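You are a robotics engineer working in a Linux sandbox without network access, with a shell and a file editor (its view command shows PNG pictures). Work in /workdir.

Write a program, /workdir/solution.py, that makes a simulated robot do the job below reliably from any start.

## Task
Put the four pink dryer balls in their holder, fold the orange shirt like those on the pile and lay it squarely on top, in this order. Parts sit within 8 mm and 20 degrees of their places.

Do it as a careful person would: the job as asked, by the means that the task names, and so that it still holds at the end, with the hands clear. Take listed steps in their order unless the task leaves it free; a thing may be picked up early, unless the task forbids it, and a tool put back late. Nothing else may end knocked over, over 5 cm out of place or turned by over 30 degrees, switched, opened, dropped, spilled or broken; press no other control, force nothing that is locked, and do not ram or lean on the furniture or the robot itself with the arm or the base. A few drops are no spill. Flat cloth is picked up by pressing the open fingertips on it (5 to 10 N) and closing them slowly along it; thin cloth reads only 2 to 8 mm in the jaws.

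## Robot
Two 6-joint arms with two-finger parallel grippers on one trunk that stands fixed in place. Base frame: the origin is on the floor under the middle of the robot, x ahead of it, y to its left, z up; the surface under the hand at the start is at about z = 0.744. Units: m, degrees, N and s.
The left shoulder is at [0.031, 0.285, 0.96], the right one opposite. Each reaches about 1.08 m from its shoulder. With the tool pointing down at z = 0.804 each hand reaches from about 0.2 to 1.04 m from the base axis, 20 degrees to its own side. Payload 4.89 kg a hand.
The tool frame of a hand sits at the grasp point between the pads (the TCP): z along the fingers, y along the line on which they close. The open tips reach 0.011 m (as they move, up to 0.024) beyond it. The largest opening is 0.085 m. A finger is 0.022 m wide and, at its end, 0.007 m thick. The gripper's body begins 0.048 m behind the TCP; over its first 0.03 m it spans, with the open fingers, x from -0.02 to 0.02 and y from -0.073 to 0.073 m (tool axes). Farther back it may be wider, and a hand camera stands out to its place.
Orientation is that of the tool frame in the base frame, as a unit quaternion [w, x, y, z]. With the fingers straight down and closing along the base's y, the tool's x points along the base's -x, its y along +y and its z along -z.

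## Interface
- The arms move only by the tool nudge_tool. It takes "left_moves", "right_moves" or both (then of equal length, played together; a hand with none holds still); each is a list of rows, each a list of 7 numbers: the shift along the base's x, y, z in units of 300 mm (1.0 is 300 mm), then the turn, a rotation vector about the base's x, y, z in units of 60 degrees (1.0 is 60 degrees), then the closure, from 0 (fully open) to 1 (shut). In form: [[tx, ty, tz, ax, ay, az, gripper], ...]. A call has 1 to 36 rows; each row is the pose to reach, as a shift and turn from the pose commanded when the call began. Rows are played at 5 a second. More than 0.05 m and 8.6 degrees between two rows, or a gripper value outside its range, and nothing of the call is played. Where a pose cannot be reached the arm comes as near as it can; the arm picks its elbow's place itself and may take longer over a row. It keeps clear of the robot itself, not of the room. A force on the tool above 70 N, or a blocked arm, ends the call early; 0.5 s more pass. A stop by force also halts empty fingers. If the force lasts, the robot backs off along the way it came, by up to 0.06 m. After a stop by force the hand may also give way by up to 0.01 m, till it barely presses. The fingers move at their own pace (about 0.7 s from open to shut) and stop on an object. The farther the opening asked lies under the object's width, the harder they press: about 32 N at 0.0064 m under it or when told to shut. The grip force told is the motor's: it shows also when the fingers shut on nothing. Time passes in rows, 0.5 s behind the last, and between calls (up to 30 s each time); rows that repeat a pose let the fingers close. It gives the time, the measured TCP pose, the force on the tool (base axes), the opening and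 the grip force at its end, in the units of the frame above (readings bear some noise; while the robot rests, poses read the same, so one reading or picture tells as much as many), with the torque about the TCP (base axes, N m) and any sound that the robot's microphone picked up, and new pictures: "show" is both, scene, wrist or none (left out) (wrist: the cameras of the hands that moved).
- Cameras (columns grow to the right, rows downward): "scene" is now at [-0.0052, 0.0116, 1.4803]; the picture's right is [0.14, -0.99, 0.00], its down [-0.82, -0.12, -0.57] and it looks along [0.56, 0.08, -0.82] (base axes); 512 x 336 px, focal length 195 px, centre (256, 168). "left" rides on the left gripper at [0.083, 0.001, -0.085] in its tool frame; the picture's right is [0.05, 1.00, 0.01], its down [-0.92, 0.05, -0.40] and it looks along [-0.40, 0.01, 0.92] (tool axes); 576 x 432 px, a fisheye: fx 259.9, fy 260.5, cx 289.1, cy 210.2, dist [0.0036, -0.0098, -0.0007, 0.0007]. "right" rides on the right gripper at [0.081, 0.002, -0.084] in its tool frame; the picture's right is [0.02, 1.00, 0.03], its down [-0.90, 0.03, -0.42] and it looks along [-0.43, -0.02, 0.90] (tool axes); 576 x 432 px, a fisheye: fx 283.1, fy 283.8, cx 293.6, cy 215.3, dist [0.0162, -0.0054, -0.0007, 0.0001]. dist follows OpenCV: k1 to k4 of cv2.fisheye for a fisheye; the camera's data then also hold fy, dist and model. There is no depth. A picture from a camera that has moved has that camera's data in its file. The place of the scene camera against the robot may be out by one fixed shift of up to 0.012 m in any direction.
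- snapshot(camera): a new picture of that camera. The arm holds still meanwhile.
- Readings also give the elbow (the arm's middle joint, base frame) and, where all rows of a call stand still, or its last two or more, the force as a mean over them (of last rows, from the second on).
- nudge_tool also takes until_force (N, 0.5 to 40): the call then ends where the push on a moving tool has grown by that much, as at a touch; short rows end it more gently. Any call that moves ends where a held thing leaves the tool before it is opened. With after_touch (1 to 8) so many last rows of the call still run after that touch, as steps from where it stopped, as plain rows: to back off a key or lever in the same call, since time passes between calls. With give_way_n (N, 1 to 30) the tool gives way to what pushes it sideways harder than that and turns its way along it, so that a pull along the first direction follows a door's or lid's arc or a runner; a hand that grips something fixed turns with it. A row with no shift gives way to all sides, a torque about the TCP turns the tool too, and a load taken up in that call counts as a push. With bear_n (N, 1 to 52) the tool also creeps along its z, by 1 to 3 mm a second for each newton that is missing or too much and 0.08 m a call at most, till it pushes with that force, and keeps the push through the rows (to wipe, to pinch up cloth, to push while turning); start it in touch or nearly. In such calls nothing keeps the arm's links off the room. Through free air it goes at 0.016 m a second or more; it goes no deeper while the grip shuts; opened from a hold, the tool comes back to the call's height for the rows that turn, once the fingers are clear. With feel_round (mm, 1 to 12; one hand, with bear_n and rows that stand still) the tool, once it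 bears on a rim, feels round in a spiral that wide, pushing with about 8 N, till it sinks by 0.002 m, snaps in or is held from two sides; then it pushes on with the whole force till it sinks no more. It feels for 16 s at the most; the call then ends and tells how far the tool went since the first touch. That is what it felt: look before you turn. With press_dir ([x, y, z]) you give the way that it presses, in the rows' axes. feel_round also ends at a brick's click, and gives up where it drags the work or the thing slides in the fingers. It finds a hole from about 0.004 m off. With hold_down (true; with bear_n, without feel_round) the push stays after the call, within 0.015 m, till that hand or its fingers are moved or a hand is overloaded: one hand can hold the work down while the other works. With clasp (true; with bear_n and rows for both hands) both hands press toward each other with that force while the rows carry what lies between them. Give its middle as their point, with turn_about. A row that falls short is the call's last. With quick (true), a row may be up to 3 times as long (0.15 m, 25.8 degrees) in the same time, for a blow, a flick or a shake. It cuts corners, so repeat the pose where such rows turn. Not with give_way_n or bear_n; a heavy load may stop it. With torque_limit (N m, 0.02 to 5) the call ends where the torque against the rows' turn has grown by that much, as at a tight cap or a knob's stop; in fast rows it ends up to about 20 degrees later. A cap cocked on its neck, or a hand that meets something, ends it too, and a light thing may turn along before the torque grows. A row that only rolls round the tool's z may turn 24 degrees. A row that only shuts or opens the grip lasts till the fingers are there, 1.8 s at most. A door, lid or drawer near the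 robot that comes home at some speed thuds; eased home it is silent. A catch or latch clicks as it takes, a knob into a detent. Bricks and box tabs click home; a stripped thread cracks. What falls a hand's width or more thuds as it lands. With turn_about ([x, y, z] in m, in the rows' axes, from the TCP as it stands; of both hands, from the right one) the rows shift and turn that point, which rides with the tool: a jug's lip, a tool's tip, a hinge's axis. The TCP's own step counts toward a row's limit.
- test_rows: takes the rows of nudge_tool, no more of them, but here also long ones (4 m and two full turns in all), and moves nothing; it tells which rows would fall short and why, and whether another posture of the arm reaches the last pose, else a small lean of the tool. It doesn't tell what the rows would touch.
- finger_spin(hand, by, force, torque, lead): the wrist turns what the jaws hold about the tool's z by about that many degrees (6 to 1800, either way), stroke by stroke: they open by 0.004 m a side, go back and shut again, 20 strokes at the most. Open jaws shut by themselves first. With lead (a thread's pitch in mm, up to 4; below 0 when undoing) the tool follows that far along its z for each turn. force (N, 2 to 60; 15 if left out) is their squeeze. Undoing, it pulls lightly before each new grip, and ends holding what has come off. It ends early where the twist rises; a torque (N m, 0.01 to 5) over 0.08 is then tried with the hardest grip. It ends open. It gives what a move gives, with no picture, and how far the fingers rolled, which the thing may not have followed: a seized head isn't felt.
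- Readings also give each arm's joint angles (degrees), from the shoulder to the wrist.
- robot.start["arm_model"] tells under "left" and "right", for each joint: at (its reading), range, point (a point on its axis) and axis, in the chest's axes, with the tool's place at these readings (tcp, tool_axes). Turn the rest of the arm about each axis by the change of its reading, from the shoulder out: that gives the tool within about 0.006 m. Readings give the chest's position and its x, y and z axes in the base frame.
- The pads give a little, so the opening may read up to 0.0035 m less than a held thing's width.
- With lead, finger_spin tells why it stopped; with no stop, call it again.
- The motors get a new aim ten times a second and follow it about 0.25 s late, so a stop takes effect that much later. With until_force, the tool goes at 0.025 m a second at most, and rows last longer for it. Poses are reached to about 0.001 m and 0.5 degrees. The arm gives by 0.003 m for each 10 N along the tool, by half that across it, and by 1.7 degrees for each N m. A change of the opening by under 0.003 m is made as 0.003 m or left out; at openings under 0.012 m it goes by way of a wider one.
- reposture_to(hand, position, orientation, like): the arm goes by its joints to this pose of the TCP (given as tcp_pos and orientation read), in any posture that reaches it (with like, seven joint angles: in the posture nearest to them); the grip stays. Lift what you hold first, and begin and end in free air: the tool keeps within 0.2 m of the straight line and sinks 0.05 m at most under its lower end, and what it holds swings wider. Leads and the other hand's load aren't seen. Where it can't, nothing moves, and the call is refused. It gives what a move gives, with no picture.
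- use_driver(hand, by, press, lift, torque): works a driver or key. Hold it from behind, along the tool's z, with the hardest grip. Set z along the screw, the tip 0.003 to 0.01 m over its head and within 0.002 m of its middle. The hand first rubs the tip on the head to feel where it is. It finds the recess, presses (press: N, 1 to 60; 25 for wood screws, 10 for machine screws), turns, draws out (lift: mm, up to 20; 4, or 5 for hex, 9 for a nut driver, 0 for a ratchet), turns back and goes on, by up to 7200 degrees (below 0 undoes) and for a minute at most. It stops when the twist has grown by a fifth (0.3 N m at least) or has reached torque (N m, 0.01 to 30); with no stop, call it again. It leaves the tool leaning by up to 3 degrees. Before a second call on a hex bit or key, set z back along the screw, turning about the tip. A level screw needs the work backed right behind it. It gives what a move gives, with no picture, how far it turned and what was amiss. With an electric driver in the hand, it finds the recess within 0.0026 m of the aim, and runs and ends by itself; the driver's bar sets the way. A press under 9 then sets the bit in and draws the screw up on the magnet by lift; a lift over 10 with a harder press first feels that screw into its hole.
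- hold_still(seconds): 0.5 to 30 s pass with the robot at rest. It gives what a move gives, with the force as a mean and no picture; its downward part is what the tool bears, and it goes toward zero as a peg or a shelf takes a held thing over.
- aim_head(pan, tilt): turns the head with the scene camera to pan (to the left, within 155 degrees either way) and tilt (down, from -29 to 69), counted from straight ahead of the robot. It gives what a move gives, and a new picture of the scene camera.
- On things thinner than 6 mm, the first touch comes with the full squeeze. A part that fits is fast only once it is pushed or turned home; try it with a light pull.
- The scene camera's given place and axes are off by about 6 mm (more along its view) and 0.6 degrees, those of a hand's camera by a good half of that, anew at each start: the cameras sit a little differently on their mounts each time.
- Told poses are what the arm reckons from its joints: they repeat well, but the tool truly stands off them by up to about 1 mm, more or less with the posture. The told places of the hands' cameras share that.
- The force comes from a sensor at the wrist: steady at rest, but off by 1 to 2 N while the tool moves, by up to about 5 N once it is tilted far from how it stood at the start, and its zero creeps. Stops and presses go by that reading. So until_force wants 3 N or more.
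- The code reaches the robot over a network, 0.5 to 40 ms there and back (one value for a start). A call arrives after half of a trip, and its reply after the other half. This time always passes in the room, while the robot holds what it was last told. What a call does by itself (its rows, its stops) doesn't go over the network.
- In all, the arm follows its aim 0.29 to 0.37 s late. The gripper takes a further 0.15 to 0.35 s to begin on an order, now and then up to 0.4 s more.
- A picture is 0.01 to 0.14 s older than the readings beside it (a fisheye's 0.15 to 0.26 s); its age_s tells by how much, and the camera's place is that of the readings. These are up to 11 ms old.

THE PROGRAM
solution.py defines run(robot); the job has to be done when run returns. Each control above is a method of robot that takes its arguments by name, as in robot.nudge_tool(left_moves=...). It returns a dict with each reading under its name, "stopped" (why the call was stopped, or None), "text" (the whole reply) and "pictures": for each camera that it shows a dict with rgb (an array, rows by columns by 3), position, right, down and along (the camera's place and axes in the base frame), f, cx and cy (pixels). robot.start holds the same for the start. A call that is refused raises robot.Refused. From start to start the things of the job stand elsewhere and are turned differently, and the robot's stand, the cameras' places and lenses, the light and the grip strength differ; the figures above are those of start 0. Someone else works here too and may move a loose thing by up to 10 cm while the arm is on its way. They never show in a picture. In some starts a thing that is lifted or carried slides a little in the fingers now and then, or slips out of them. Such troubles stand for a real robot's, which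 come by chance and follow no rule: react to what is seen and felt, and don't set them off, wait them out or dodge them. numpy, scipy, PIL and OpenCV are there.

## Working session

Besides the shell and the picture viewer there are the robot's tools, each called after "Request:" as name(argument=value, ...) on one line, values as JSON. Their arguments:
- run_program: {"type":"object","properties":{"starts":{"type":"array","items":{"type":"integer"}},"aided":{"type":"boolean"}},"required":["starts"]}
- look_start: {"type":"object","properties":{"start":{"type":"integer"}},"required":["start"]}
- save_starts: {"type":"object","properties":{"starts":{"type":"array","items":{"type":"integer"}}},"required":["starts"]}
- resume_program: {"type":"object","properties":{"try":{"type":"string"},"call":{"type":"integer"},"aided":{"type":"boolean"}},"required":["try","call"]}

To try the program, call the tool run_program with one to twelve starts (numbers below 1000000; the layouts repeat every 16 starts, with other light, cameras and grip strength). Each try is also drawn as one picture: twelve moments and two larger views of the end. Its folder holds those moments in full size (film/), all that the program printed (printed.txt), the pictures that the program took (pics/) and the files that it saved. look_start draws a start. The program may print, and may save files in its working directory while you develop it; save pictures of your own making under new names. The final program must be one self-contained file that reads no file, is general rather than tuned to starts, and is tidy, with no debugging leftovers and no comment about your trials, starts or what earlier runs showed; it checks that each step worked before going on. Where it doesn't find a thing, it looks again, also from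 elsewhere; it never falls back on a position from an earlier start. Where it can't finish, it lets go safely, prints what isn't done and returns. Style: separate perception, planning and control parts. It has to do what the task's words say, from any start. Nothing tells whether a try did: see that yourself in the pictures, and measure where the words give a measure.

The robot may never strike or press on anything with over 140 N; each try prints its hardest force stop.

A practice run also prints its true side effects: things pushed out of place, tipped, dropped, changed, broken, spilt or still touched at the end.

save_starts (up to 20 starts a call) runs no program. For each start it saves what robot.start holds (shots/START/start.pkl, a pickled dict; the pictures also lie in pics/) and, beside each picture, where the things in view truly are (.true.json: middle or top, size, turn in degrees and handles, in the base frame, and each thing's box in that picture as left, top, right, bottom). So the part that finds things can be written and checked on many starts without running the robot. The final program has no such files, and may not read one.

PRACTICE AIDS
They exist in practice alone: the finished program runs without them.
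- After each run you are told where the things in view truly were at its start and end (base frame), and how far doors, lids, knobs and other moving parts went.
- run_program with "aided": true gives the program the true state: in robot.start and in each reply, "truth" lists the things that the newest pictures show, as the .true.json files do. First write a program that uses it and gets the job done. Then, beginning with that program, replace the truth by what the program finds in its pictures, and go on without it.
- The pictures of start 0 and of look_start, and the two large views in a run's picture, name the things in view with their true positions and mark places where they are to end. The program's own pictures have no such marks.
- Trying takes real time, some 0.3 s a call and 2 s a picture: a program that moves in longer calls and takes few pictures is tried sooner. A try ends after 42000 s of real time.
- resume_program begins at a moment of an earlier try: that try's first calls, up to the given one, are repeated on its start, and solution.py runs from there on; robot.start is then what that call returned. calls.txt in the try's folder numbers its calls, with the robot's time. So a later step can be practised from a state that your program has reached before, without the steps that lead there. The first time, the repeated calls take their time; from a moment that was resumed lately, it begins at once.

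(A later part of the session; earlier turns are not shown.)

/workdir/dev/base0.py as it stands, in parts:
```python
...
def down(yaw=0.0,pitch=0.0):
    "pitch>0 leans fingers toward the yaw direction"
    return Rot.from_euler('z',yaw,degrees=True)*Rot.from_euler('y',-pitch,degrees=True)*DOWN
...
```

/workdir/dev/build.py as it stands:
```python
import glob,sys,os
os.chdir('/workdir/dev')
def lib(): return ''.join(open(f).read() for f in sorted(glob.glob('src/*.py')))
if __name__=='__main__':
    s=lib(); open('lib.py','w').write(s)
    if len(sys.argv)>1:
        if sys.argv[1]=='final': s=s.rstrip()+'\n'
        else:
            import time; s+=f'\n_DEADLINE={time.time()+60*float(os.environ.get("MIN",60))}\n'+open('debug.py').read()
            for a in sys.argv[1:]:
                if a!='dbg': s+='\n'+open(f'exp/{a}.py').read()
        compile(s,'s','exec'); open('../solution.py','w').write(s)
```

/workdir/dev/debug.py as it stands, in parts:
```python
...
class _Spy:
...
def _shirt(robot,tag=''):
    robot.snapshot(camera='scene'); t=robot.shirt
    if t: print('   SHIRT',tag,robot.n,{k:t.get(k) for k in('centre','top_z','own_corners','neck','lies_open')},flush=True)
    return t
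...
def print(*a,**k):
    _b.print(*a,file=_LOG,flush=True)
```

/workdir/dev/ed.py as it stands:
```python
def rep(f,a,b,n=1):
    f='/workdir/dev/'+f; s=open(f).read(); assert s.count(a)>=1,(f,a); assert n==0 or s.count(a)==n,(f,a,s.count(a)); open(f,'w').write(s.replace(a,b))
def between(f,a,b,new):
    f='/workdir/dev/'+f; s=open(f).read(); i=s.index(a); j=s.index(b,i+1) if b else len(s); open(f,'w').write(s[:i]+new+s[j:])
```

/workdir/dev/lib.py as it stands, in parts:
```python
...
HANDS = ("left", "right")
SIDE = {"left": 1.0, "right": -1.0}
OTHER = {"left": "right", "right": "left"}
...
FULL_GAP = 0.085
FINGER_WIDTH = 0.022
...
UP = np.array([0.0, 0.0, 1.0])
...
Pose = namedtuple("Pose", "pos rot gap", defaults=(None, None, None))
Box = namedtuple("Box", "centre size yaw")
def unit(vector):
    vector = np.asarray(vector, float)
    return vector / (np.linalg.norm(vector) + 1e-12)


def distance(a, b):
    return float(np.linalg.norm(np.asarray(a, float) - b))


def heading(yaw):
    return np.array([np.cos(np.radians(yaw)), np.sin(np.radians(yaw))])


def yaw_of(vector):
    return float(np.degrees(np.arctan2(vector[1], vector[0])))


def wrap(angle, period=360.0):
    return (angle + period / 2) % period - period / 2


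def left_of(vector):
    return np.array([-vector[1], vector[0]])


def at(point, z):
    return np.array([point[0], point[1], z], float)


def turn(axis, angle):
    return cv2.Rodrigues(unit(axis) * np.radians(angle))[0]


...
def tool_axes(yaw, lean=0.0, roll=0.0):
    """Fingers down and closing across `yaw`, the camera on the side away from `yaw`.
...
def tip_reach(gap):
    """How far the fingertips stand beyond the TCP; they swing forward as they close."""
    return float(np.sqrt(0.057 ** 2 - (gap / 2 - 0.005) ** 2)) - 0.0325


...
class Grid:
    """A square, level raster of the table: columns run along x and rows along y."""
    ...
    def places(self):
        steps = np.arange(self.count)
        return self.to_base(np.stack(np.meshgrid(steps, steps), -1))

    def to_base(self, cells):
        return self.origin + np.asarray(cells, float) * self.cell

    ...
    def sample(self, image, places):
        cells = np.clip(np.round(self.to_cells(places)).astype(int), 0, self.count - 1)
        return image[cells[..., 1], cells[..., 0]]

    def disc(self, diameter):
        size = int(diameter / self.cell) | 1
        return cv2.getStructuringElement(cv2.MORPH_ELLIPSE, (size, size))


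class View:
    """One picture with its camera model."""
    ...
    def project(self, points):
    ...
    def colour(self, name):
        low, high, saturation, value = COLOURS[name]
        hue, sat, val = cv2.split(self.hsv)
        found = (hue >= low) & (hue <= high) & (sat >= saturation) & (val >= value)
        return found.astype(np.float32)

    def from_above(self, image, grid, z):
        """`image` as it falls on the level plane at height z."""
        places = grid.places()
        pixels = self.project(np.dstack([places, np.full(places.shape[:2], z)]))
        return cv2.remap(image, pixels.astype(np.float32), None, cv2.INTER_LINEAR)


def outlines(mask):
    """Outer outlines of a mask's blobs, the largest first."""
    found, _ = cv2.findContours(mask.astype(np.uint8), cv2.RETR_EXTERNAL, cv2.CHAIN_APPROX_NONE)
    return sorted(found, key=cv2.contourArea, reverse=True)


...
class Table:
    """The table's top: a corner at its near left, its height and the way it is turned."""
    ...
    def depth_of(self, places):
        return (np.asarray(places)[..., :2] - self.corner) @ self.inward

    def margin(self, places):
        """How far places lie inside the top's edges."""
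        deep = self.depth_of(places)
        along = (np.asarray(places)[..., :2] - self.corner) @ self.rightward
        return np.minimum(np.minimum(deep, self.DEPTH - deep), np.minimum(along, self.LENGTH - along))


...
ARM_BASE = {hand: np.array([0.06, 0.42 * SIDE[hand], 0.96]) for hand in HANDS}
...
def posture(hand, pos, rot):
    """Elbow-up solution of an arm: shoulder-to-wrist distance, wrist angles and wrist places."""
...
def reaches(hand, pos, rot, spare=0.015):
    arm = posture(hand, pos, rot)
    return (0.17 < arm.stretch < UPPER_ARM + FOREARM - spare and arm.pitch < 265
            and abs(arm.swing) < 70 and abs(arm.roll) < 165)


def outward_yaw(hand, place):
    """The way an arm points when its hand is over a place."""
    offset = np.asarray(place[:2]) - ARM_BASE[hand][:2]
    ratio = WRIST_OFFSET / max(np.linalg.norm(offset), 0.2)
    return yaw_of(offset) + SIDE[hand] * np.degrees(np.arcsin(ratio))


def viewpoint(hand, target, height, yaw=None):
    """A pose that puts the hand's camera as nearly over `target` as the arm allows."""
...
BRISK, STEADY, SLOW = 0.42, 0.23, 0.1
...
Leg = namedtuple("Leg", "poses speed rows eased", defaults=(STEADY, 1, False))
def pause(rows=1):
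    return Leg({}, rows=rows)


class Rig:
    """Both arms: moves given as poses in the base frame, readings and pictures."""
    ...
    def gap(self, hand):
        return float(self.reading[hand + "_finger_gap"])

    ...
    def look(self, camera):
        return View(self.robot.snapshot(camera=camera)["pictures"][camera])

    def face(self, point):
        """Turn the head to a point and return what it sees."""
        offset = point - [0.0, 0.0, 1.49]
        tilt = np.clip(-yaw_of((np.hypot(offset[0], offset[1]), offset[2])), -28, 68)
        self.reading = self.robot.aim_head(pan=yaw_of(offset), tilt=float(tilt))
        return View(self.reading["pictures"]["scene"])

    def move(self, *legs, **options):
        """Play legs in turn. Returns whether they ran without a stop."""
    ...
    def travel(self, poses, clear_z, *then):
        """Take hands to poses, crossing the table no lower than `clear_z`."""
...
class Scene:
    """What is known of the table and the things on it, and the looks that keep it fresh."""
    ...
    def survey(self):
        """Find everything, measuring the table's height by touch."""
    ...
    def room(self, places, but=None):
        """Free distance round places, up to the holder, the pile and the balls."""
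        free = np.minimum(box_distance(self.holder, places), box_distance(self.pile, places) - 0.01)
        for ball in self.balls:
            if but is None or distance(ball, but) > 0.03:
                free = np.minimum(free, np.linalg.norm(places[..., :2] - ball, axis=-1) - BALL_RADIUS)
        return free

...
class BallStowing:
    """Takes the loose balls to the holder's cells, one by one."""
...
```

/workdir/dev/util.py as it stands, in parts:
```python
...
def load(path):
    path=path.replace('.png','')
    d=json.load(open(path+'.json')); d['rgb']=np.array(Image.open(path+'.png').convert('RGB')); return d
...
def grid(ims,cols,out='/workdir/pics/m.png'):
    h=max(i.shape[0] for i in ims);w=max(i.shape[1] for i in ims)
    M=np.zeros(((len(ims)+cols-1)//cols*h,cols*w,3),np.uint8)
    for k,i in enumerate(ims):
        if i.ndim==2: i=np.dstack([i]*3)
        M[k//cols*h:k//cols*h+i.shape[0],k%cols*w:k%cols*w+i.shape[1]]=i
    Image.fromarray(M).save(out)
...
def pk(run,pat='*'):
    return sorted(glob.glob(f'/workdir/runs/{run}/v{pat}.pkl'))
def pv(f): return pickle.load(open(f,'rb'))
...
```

View /workdir/pics/m.png

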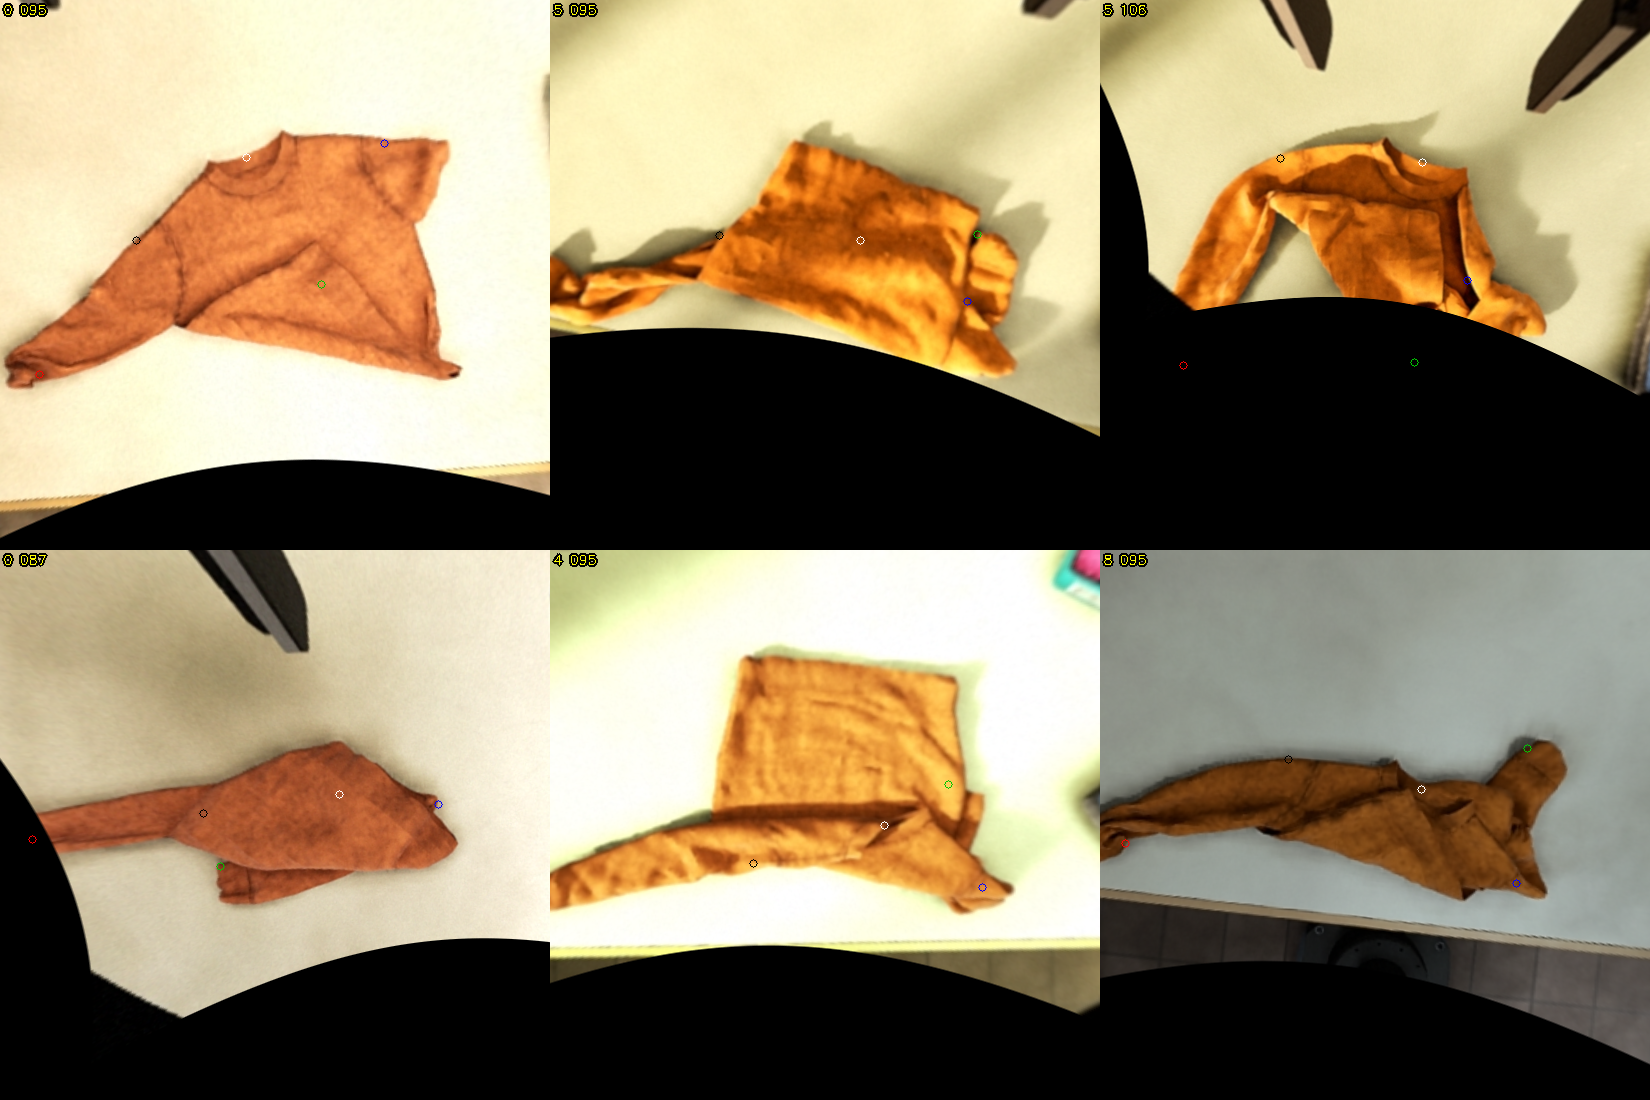

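```bash
cd /workdir/dev; cat > src/12_percept_shirt.py <<'E'
class Silhouette:
    """The shirt as it lies on the table, seen from above."""

    def __init__(self, view, table, centre, z):
        self.grid = grid = Grid(centre, 0.55, 0.002)
        orange = view.from_above(view.colour("orange"), grid, z) > 0.5
        mask = (orange & (table.margin(grid.places()) > 0.003)).astype(np.uint8)
        found = outlines(cv2.morphologyEx(mask, cv2.MORPH_OPEN, grid.disc(0.01)))
        self.mask = cv2.drawContours(np.zeros_like(mask), found[:1], -1, 1, -1)
        self.area = self.mask.sum() * grid.cell ** 2
        self.places = grid.places()[self.mask > 0]
        self.outline = grid.to_base(found[0][:, 0]) if found else np.zeros((0, 2))
        inside = cv2.distanceTransform(self.mask, cv2.DIST_L2, 5)
        outside = cv2.distanceTransform(1 - self.mask, cv2.DIST_L2, 5)
        self.depths = (inside - outside - (self.mask - 0.5)) * grid.cell

    def depth(self, places):
        """How far places lie inside the outline."""
        return self.grid.sample(self.depths, places)

    def far_end(self, anchor):
        """A place just inside the end that is farthest from `anchor`, and the way inward."""
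        away = np.linalg.norm(self.places - anchor, axis=1)
        end = self.places[away.argmax()]
        near_end = np.linalg.norm(self.places - end, axis=1) < 0.08
        tip = self.places[near_end & (away > away.max() - 0.04)].mean(0)
        inner = self.places[np.linalg.norm(self.places - tip, axis=1) < 0.07].mean(0)
        return tip, yaw_of(inner - tip)


def hanging_length(view, hand_pos):
    """How far the shirt hangs below a hand, judged on the upright plane through that hand."""
    across = at(left_of(unit(hand_pos[:2] - view.pos[:2])), 0)
    drops, sides = np.arange(0, 0.9, 0.004), np.arange(-0.16, 0.16, 0.004)
    pixels = view.project(hand_pos - drops[:, None, None] * UP + sides[None, :, None] * across)
    mask = cv2.remap(view.colour("orange"), pixels.astype(np.float32), None, cv2.INTER_LINEAR) > 0.5
    mask = cv2.morphologyEx(mask.astype(np.uint8), cv2.MORPH_OPEN, np.ones((4, 4)))
    found = outlines(mask)
    return drops[found[0][:, 0, 1].max()] if found else 0.0


E
cat > src/22_plan_shirt.py <<'E'
def leaned(hand, pos, rot, gap=None):
    """A pose at `pos`, its fingers swung outward from `rot` no more than reaching needs."""
    axis = at(-left_of(heading(outward_yaw(hand, pos))), 0)
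    options = [turn(axis, angle) @ rot for angle in range(0, 101, 5)]
    for option in options:
        if reaches(hand, pos, option, 0.025):
            return Pose(pos, option, gap)
    return Pose(pos, min(options, key=lambda option: abs(posture(hand, pos, option).stretch)), gap)


def nearest_yaw(hand, place, yaw):
    """Of the two yaws that close the jaws along the same line, the easier one for the wrist."""
    outward = outward_yaw(hand, place)
    return outward + wrap(yaw - outward, 180)


def reach_cost(hand, places, height=0.0):
    """Zero where a hand works at ease at a height over the table; steep where it cannot."""
    radius = np.linalg.norm(places - ARM_BASE[hand][:2], axis=-1)
    limit = np.interp(height, (0.0, 0.4, 0.6, 0.82), (1.04, 1.03, 0.98, 0.85))
    return (np.maximum(radius - limit + 0.17, 0) + 20 * np.maximum(radius - limit, 0)
            + 5 * np.maximum(0.38 - radius, 0))


def crowding_cost(clearance, wanted):
    """Grows as cloth comes nearer than `wanted` to other things or to the table's edges."""
    return np.maximum(wanted - clearance, 0) + 20 * np.maximum(0.015 - clearance, 0)


def table_places(table, step=0.02):
    deep, along = np.meshgrid(np.arange(0.02, table.DEPTH, step), np.arange(0.05, 1.1, step))
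    return table.corner + deep.reshape(-1, 1) * table.inward + along.reshape(-1, 1) * table.rightward


def plan_trail(table, room, holder, length):
    """Start and end of a stroke that trails the hanging shirt's tip out toward the free hand."""
    best = (np.inf,)
    starts = table_places(table)
    for swing in (0, -20, 20):
        way = SIDE[holder] * heading(table.yaw + 90 + swing)
        track = starts[:, None] + np.linspace(0, length, 5)[:, None] * way
        cost = (crowding_cost(np.minimum(room(track), table.margin(track)).min(1) - 0.11, 0.08)
                + reach_cost(holder, starts, 0.82) + reach_cost(holder, track[:, -1], 0.5)
                + 2 * reach_cost(OTHER[holder], track[:, 2]) + 0.05 * np.abs(track[:, 1, 1]) + abs(swing) / 2000)
        best = min(best, (cost.min(), *track[cost.argmin(), [0, -1]]), key=lambda option: option[0])
    return best[1:]


def plan_lay(table, room, span, drop, footprint, away):
    """Where two hands end, and the way they drag, to lay a hanging shirt on the table.

    `footprint` lists places, as (sideways, behind the hands), that have to be free.
    """
    best = (np.inf,)
    ends = table_places(table)
    for swing in range(-40, 41, 10):
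        ahead = heading(table.yaw + swing)
        way, left = (ahead if away else -ahead), left_of(ahead)
        cloth = ends[:, None] + footprint @ np.array([left, -way])
        cost = (crowding_cost(room(cloth).min(1), 0.07) + crowding_cost(table.margin(cloth).min(1), 0.05)
                + 5 * np.maximum(table.depth_of(cloth).max(1) - table.DEPTH + 0.2, 0)
                + 0.05 * np.abs(ends[:, 1]) + abs(table.yaw + swing) / 1500)
        for hand in HANDS:
            grip = ends + SIDE[hand] * span / 2 * left
            cost += reach_cost(hand, grip) + reach_cost(hand, grip - drop * way, drop)
        best = min(best, (cost.min(), ends[cost.argmin()], way), key=lambda option: option[0])
    return best[1:]


E
cat > src/45_shirt.py <<'E'
class ClothHandling:
    """Pinching, releasing and looking at the shirt on the table."""

    def __init__(self, rig, scene):
        self.rig, self.scene = rig, scene

    def aside(self, hand):
        return Pose(np.array([0.42, 0.58 * SIDE[hand], self.scene.z + 0.3]), tool_axes(0), FULL_GAP)

    def holds(self, hand):
        return self.rig.aim[hand].gap == 0 and self.rig.gap(hand) > 0.0012

    def tips_at(self, hand, place, height, yaw, gap):
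        """The pose with the fingertips at a height over a place, leaning if it is far away."""
        for lean in range(0, 51, 5):
            rot = tool_axes(yaw, lean)
            tips = at(place, self.scene.z + height + FINGER_WIDTH / 2 * abs(rot[2, 0]))
            pose = Pose(tips - tip_reach(gap) * rot[:, 2], rot, gap)
            if reaches(hand, pose.pos, rot):
                break
        return pose

    def view(self, centre, height=0.46):
        """Look down on a place with the nearer hand, the other one out of the way."""
        scene = self.scene
        hand = min(HANDS, key=lambda name: distance(ARM_BASE[name][:2], centre))
        over = viewpoint(hand, at(centre, scene.z), height, scene.table.yaw)._replace(gap=FULL_GAP)
        self.rig.travel({hand: over, OTHER[hand]: self.aside(OTHER[hand])}, scene.z + 0.12, pause(1))
        return self.rig.look(hand)

    def pinch(self, spots, gap=0.05, rows=3):
        """Press the open fingertips on the cloth at (place, yaw) and shut them along it."""
        def poses(height, opening):
            return {hand: self.tips_at(hand, place, height, yaw, opening)
                    for hand, (place, yaw) in spots.items()}

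        self.rig.travel(poses(0.035, gap), self.scene.z + 0.12, Leg(poses(0.0005, gap), 0.07), pause(1),
                        Leg(poses(0.001, 0.0), rows=rows))
        return all(self.holds(hand) for hand in spots)

    def release(self, hands, gap=0.05):
        rig = self.rig
        rig.move(Leg({hand: Pose(gap=gap) for hand in hands}),
                 Leg({hand: Pose(rig.aim[hand].pos - 0.05 * rig.aim[hand].rot[:, 2] + 0.02 * UP) for hand in hands}))


class Unfolding(ClothHandling):
    """Turns the crumpled shirt into one that lies flat."""

    TRAIL = 0.36

    def grab_heap(self):
        rig, scene = self.rig, self.scene
        hand = min(HANDS, key=lambda name: abs(distance(ARM_BASE[name][:2], scene.heap) - 0.55))
        rot = tool_axes(outward_yaw(hand, scene.heap))
        rig.travel({hand: Pose(at(scene.heap, scene.z + 0.11), rot, 0.05), OTHER[hand]: self.aside(OTHER[hand])},
                   scene.clear_z, Leg({hand: Pose(at(scene.heap, scene.z + 0.05))}, SLOW), Leg({hand: Pose(gap=0.0)}))
        return hand

    def take_lowest_point(self, holder, height):
        """Hang the shirt from one hand, trail its tip on the table and pinch it with the other."""
        rig, scene, taker = self.rig, self.scene, OTHER[holder]
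        start, end = plan_trail(scene.table, scene.room, holder, self.TRAIL)
        here = rig.aim[holder]
        rot = tool_axes(outward_yaw(holder, start))
        rig.move(Leg({holder: leaned(holder, at((here.pos[:2] + start) / 2, scene.z + 0.4), rot),
                      taker: self.aside(taker)}, BRISK),
                 Leg({holder: leaned(holder, at(start, scene.z + height - 0.08), rot)}, BRISK),
                 Leg({holder: leaned(holder, at(start, scene.z + height), rot)}), pause(2))
        length = min(hanging_length(rig.look("scene"), rig.aim[holder].pos), height)
        print('LENGTH', length); _shirt(rig.robot, 'hang')
        touch = leaned(holder, at(start, scene.z + min(length + 0.02, height)), rot)
        low = leaned(holder, at(end, scene.z + max(length - 0.24, 0.1)), rot)
        spot = 0.7 * start + 0.3 * end
        watch = viewpoint(taker, at(start, scene.z), 0.27, scene.table.yaw)
        rig.move(Leg({holder: touch}, BRISK), Leg({holder: low}, 0.3, eased=True), Leg({taker: watch}, BRISK), pause(1))
        shape = Silhouette(rig.look(taker), scene.table, spot, scene.z + 0.006)
        tip, yaw = shape.far_end(end + 0.6 * unit(end - start))
        print('TIP', tip); _shirt(rig.robot, 'trail')
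        self.pinch({taker: (tip, nearest_yaw(taker, tip, yaw))}, 0.06)
        return length

    def lay(self, span, drop, footprint, away, stretch=0.0, pull=0.07, speed=STEADY):
        rig, scene = self.rig, self.scene
        end, way = plan_lay(scene.table, scene.room, span, drop, footprint, away)
        left = left_of(way if away else -way)
        swing = yaw_of(left) - yaw_of(rig.aim["left"].pos - rig.aim["right"].pos)
        yaws = {hand: yaw_of(rig.aim[hand].rot[:, 1]) - 90 + swing for hand in HANDS}

        def both(behind, height, width):
            return {hand: leaned(hand, at(end - behind * way + SIDE[hand] * width / 2 * left, scene.z + height),
                                 tool_axes(yaws[hand])) for hand in HANDS}

        print('LAY', end, way, span)
        rig.move(Leg({hand: leaned(hand, at(rig.aim[hand].pos, max(rig.aim[hand].pos[2], scene.z + 0.2)),
                                   rig.aim[hand].rot) for hand in HANDS}, 0.3),
                 Leg(both(0.8 * drop, drop + 0.09, span), 0.3))
        if stretch:
            rig.move(Leg(both(0.8 * drop, drop + 0.09, span + stretch), 0.025), until_force=3)
            span = distance(rig.aim["left"].pos, rig.aim["right"].pos) - 0.01
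            print('SPAN', span)
        rig.move(Leg(both(drop + pull, drop + 0.04, span)), pause(2))
        _shirt(rig.robot, 'two')
        rig.move(Leg(both(pull, 0.06, span), speed), Leg(both(0.01, 0.035, span), 0.15),
                 Leg(both(0, 0.028, span), SLOW))
        self.release(HANDS)
        return end - drop / 2 * way


E
cat > exp/pre.py <<'E'
import os
START=int(os.getcwd().split('start')[-1].split('_')[0]) if 'start' in os.getcwd() else -1
def _save(sc): _pickle.dump({k:(v.__dict__ if k=='table' else tuple(v) if isinstance(v,Box) else v) for k,v in sc.__dict__.items() if k!='rig'},open('scene.pkl','wb'))
def _restore(rig,run):
    sc=Scene(rig); d=_pickle.load(open(f'/workdir/runs/{run}/scene.pkl','rb')); sc.__dict__.update(d)
    sc.table=Table(d['table']['corner'],d['table']['yaw'],d['table']['z']); sc.holder=Box(*d['holder']); sc.pile=Box(*d['pile']); return sc
def _begin(robot):
    robot=_Spy(robot); rig=Rig(robot); sc=Scene(rig)
    sc.survey(); BallStowing(rig,sc).run(); _save(sc); print('BALLS DONE',robot.n); return robot,rig,sc
def _mirror(P):
    P=np.array(P,float); return np.vstack([P,P*[-1,1]])
E
cat > exp/e4.py <<'E'
def run(robot):
    robot,rig,sc=_begin(robot)
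    U=Unfolding(rig,sc)
    a,b=plan_trail(sc.table,sc.room,'left',0.36); rig.face(at(a*.7+b*.3,sc.z+0.2))
    h=U.grab_heap(); height=0.62
    for i in range(3):
        L=U.take_lowest_point(h,height); height=0.82
        if L>0.64: break
        U.release([h]); h=OTHER[h]
    if not all(U.holds(k) for k in HANDS): print('LOST'); return
    away=START%2==0
    c=U.lay(0.62,0.24,_mirror([(0.35,0),(0.25,0.08),(0.15,0.22),(0,0.22),(0.15,0)]),away,stretch=0.16)
    for rep,(out,span) in enumerate([(0.04,0.385),(-0.04,0.24)]):
        v=U.view(c); t=_shirt(robot,'laid'); S=Silhouette(v,sc.table,c,sc.z+.004)
        oc=np.array(t['own_corners'])[:,:2]; nk=np.array(t['neck'][:2])
        pts=[]
        for sh,cf in((3,0),(2,1)):
            d=unit(oc[cf]-oc[sh]) if out>0 else unit(oc[sh]-nk); p=oc[sh]+out*d
            Q=S.places[S.depth(S.places)>0.012]; p=Q[np.linalg.norm(Q-p,axis=1).argmin()]
            pts.append((p,yaw_of(d)))
        pts.sort(key=lambda q:-q[0][1])
        if min(sc.room(p[0]) for p in pts)<0.03: print('TOO NEAR'); return
        if not U.pinch({k:(p,nearest_yaw(k,p,y)) for k,(p,y) in zip(HANDS,pts)},0.04): print('LOST'); return
        if rep==1: away=not away
        c=U.lay(span,0.31+0.02*rep,_mirror([(0.27,0),(0.27,0.15),(0.15,0.32),(0,0.32),(0.05,-0.05)]),away)
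    U.view(c); t=_shirt(robot,'laid'); U.view(np.array(t['neck'][:2])*.7+c*.3,0.22); robot.hold_still(seconds=1)
E
MIN=60 python3 build.py pre e4; cat >> util.py <<'E'
def scene(run):
    import lib
    sc=lib.Scene(None); d=pickle.load(open(f'/workdir/runs/{run}/scene.pkl','rb')); sc.__dict__.update(d)
    sc.table=lib.Table(d['table']['corner'],d['table']['yaw'],d['table']['z']); sc.holder=lib.Box(*d['holder']); sc.pile=lib.Box(*d['pile']); return sc
def shirt(d):
    r=[t for t in d['truth'] or [] if 'orange' in t['name']]; return r[0] if r else None
E
python3 - <<'E'
from lib import *; from util import *
import time
np.set_printoptions(precision=2,suppress=True)
M=lambda P: np.vstack([np.array(P),np.array(P)*[-1,1]])
for s in [0,1,2,3,4,5,6,7,8,10,12,15]:
    sc=scene(f'005_start{s}'); t0=time.time()
    print(s,*plan_trail(sc.table,sc.room,'left',.36),*plan_trail(sc.table,sc.room,'right',.36),'|',*plan_lay(sc.table,sc.room,.62,.24,M([(0.35,0),(0.25,0.08),(0.15,0.22),(0,0.22),(0.15,0)]),s%2==0),'|',*[x for a in(0,1) for x in plan_lay(sc.table,sc.room,.3,.32,M([(0.27,0),(0.27,0.15),(0.15,0.32),(0,0.32),(0.05,-0.05)]),a)],round(time.time()-t0,2))
d=pv(pk('005_start2','076*')[0]); print(hanging_length(View(d['pic']),np.array([0.608,-0.101,1.336])))
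E
```

```text
0 [ 0.47 -0.1 ] [0.45 0.26] [0.4  0.16] [ 0.42 -0.2 ] | [0.78 0.16] [1.   0.05] | [ 0.37 -0.  ] [-1.   -0.05] [0.72 0.12] [ 0.99 -0.12] 0.17
1 [ 0.58 -0.25] [0.8  0.04] [ 0.68 -0.15] [ 0.47 -0.44] | [ 0.61 -0.35] [-0.99  0.11] | [ 0.61 -0.32] [-1.   -0.06] [ 0.87 -0.29] [ 0.99 -0.11] 0.17
2 [0.62 0.05] [0.57 0.41] [0.54 0.18] [ 0.59 -0.17] | [0.71 0.13] [ 1.   -0.03] | [0.54 0.04] [-1.    0.03] [0.81 0.12] [ 1.   -0.03] 0.17
3 [0.63 0.08] [0.57 0.44] [0.54 0.27] [ 0.71 -0.04] | [0.44 0.26] [-1.    0.02] | [0.44 0.24] [-1.    0.02] [0.77 0.23] [ 1.   -0.02] 0.17
4 [0.65 0.03] [0.65 0.39] [0.67 0.15] [ 0.8  -0.18] | [0.81 0.06] [1.   0.02] | [0.59 0.07] [-1.   -0.02] [0.87 0.08] [1.   0.02] 0.17
5 [ 0.68 -0.03] [0.75 0.32] [0.68 0.18] [ 0.73 -0.18] | [0.63 0.16] [-0.98  0.19] | [0.64 0.1 ] [-0.93  0.36] [0.89 0.03] [ 0.98 -0.19] 0.18
6 [ 0.53 -0.03] [0.54 0.33] [0.44 0.23] [ 0.55 -0.11] | [0.65 0.08] [ 0.98 -0.21] | [0.43 0.13] [-1.    0.03] [0.67 0.06] [ 0.93 -0.37] 0.17
7 [ 0.53 -0.02] [0.48 0.34] [0.44 0.23] [ 0.61 -0.09] | [0.45 0.17] [-1.    0.03] | [0.45 0.11] [-1.    0.03] [0.75 0.15] [ 1.   -0.03] 0.17
8 [ 0.57 -0.04] [0.73 0.28] [0.56 0.06] [ 0.64 -0.29] | [0.71 0.  ] [1.   0.05] | [0.53 0.  ] [-1.   -0.05] [0.85 0.  ] [1.   0.05] 0.17
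10 [0.61 0.04] [0.6 0.4] [0.63 0.06] [ 0.77 -0.27] | [ 0.78 -0.01] [1.   0.04] | [0.51 0.06] [-1.   -0.04] [ 0.86 -0.01] [1.   0.04] 0.17
12 [0.65 0.08] [0.57 0.43] [0.6  0.21] [ 0.8  -0.09] | [0.81 0.2 ] [1.   0.06] | [0.6  0.11] [-1.   -0.06] [0.88 0.16] [ 0.96 -0.28] 0.17
15 [0.61 0.16] [0.61 0.52] [0.77 0.06] [ 0.89 -0.28] | [0.53 0.38] [-1. -0.] | [ 0.55 -0.  ] [-1. -0.] [ 0.83 -0.  ] [1. 0.] 0.17
0.4
```

```bash
cd /workdir/dev; python3 - <<'E'
from ed import *
P='src/22_plan_shirt.py'
rep(P,"20 * np.maximum(0.015 - clearance, 0)","60 * np.maximum(0.015 - clearance, 0)")
between(P,'def plan_trail','def plan_lay','''def covering(polygon):
    """Places along a polygon's outline and inside it, dense enough to miss no obstacle."""
    polygon = np.asarray(polygon, float)
    rim = np.vstack([np.linspace(a, b, int(distance(a, b) / 0.07) + 1, endpoint=False)
                     for a, b in zip(polygon, np.roll(polygon, -1, axis=0))])
    return np.vstack([rim, (rim[::4] + rim.mean(0)) / 2])


Trail = namedtuple("Trail", "cost holder start end")


def plan_trail(table, room, holder, length=0.42):
    """A stroke that trails the hanging shirt's tip out on the table, toward the free hand."""
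    options = []
    starts = table_places(table)
    for swing in (0, -20, 20):
        way = SIDE[holder] * heading(table.yaw + 90 + swing)
        track = starts[:, None] + np.linspace(0, length, 7)[:, None] * way
        cost = (crowding_cost(np.minimum(room(track), table.margin(track)).min(1) - 0.11, 0.08)
                + reach_cost(holder, starts, 0.82) + reach_cost(holder, track[:, -1], 0.5)
                + 2 * reach_cost(OTHER[holder], track[:, 2]) + 0.05 * np.abs(track[:, 1, 1]) + abs(swing) / 2000)
        options.append(Trail(cost.min(), holder, *track[cost.argmin(), [0, -1]]))
    return min(options, key=lambda option: option.cost)


''')
rep(P,"`footprint` lists places, as (sideways, behind the hands), that have to be free.","`footprint` is the polygon that has to be free, as (sideways, behind the hands).")
rep(P,"footprint @ np.array","covering(footprint) @ np.array")
rep('exp/pre.py',"np.vstack([P,P*[-1,1]])","np.vstack([P,P[::-1]*[-1,1]])")
S='src/45_shirt.py'
between(S,'    TRAIL = 0.36','    def lay(','''    def grab_heap(self, hand):
        rig, scene = self.rig, self.scene
        yaw = outward_yaw(hand, scene.heap)
        rig.travel({hand: self.tips_at(hand, scene.heap, 0.09, yaw, 0.05), OTHER[hand]: self.aside(OTHER[hand])},
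                   scene.clear_z, Leg({hand: self.tips_at(hand, scene.heap, 0.028, yaw, 0.05)}, SLOW),
                   Leg({hand: Pose(gap=0.0)}))

    def hang(self, trail, height):
        """Lift the shirt over the start of the trail and return how far it hangs down."""
        rig, z, holder = self.rig, self.scene.z, trail.holder
        rot = tool_axes(outward_yaw(holder, trail.start))
        rig.move(Leg({holder: leaned(holder, at((rig.aim[holder].pos[:2] + trail.start) / 2, z + 0.4), rot),
                      OTHER[holder]: self.aside(OTHER[holder])}, BRISK),
                 Leg({holder: leaned(holder, at(trail.start, z + height - 0.08), rot)}, BRISK),
                 Leg({holder: leaned(holder, at(trail.start, z + height), rot)}), pause(2))
        length = min(hanging_length(rig.look("scene"), rig.aim[holder].pos), height)
        print('LENGTH', length); _shirt(rig.robot, 'hang')
        return length

    def take_lowest_point(self, trail, length, taker):
        """Trail the hanging shirt's tip out on the table and pinch it with `taker`."""
        rig, scene, holder = self.rig, self.scene, trail.holder
        rot = tool_axes(outward_yaw(holder, trail.start))
        touch = leaned(holder, at(trail.start, min(scene.z + length + 0.02, rig.aim[holder].pos[2])), rot)
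        if taker == holder:
            low = at(trail.end, scene.z + 0.09)
        else:
            low = at(0.85 * trail.end + 0.15 * trail.start, scene.z + length - 0.24)
        rig.move(Leg({holder: touch}, BRISK), Leg({holder: leaned(holder, low, rot)}, 0.35, eased=True))
        if taker == holder:
            self.release([holder], 0.07)
        spot = 0.8 * trail.start + 0.2 * trail.end
        watch = viewpoint(taker, at(spot if taker == holder else trail.start, scene.z), 0.27, scene.table.yaw)
        rig.move(Leg({taker: watch._replace(gap=FULL_GAP)}, BRISK), pause(1))
        shape = Silhouette(rig.look(taker), scene.table, spot, scene.z + 0.006)
        tip, yaw = shape.far_end(trail.end + 0.6 * unit(trail.end - trail.start))
        print('TIP', tip); _shirt(rig.robot, 'trail')
        return self.pinch({taker: (tip, nearest_yaw(taker, tip, yaw))}, 0.06)

''')
between('exp/e4.py',"    a,b=plan_trail","    if not all(U.holds",'''    tr=min((plan_trail(sc.table,sc.room,h) for h in HANDS),key=lambda t:t.cost+reach_cost(t.holder,sc.heap)); print(tr)
    rig.face(at(tr.start,sc.z+0.2))
    U.grab_heap(tr.holder); height=0.62
    for i in range(3):
        L=U.hang(tr,height); height=0.82
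        U.take_lowest_point(tr,L,OTHER[tr.holder] if L>0.64 else tr.holder)
        if L>0.64: break
''')
rep('exp/e4.py',"(0.15,0.22),(0,0.22),(0.15,0)]","(0.15,0.22)]")
rep('exp/e4.py',"[(0.27,0),(0.27,0.15),(0.15,0.32),(0,0.32),(0.05,-0.05)]","[(0.05,-0.05),(0.27,0),(0.27,0.15),(0.15,0.32)]")
E
MIN=60 python3 build.py pre e4; python3 - <<'E'
from lib import *; from util import *
import time
np.set_printoptions(precision=2,suppress=True)
M=lambda P: np.vstack([np.array(P),np.array(P)[::-1]*[-1,1]])
for s in [1,3,5,12,15]:
    sc=scene(f'005_start{s}'); t0=time.time()
    print(s,*min((plan_trail(sc.table,sc.room,h) for h in HANDS),key=lambda t:t.cost+reach_cost(t.holder,sc.heap)),'|',*plan_lay(sc.table,sc.room,.62,.24,M([(0.35,0),(0.25,0.08),(0.15,0.22)]),s%2==0),'|',*[x for a in(0,1) for x in plan_lay(sc.table,sc.room,.3,.32,M([(0.05,-0.05),(0.27,0),(0.27,0.15),(0.15,0.32)]),a)],round(time.time()-t0,2))
E
```

```text
1 0.0710413168394949 right [ 0.68 -0.15] [ 0.43 -0.49] | [ 0.55 -0.33] [-0.96  0.28] | [ 0.61 -0.35] [-1.   -0.06] [ 0.87 -0.29] [ 0.99 -0.11] 0.52
3 0.007612717564005481 left [0.63 0.08] [0.56 0.5 ] | [0.44 0.26] [-1.    0.02] | [0.44 0.24] [-1.    0.02] [0.77 0.23] [ 1.   -0.02] 0.51
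5 0.1281600767906586 left [ 0.68 -0.01] [0.76 0.4 ] | [0.63 0.16] [-0.98  0.19] | [0.64 0.1 ] [-0.93  0.36] [0.89 0.03] [ 0.98 -0.19] 0.53
12 0.05114937363656697 left [0.66 0.11] [0.57 0.52] | [0.81 0.2 ] [1.   0.06] | [0.58 0.11] [-1.   -0.06] [0.88 0.16] [ 0.96 -0.28] 0.52
15 0.1366887808139367 left [0.61 0.16] [0.61 0.58] | [0.53 0.38] [-1. -0.] | [0.57 0.38] [-0.98  0.17] [0.85 0.3 ] [ 0.87 -0.5 ] 0.53
```

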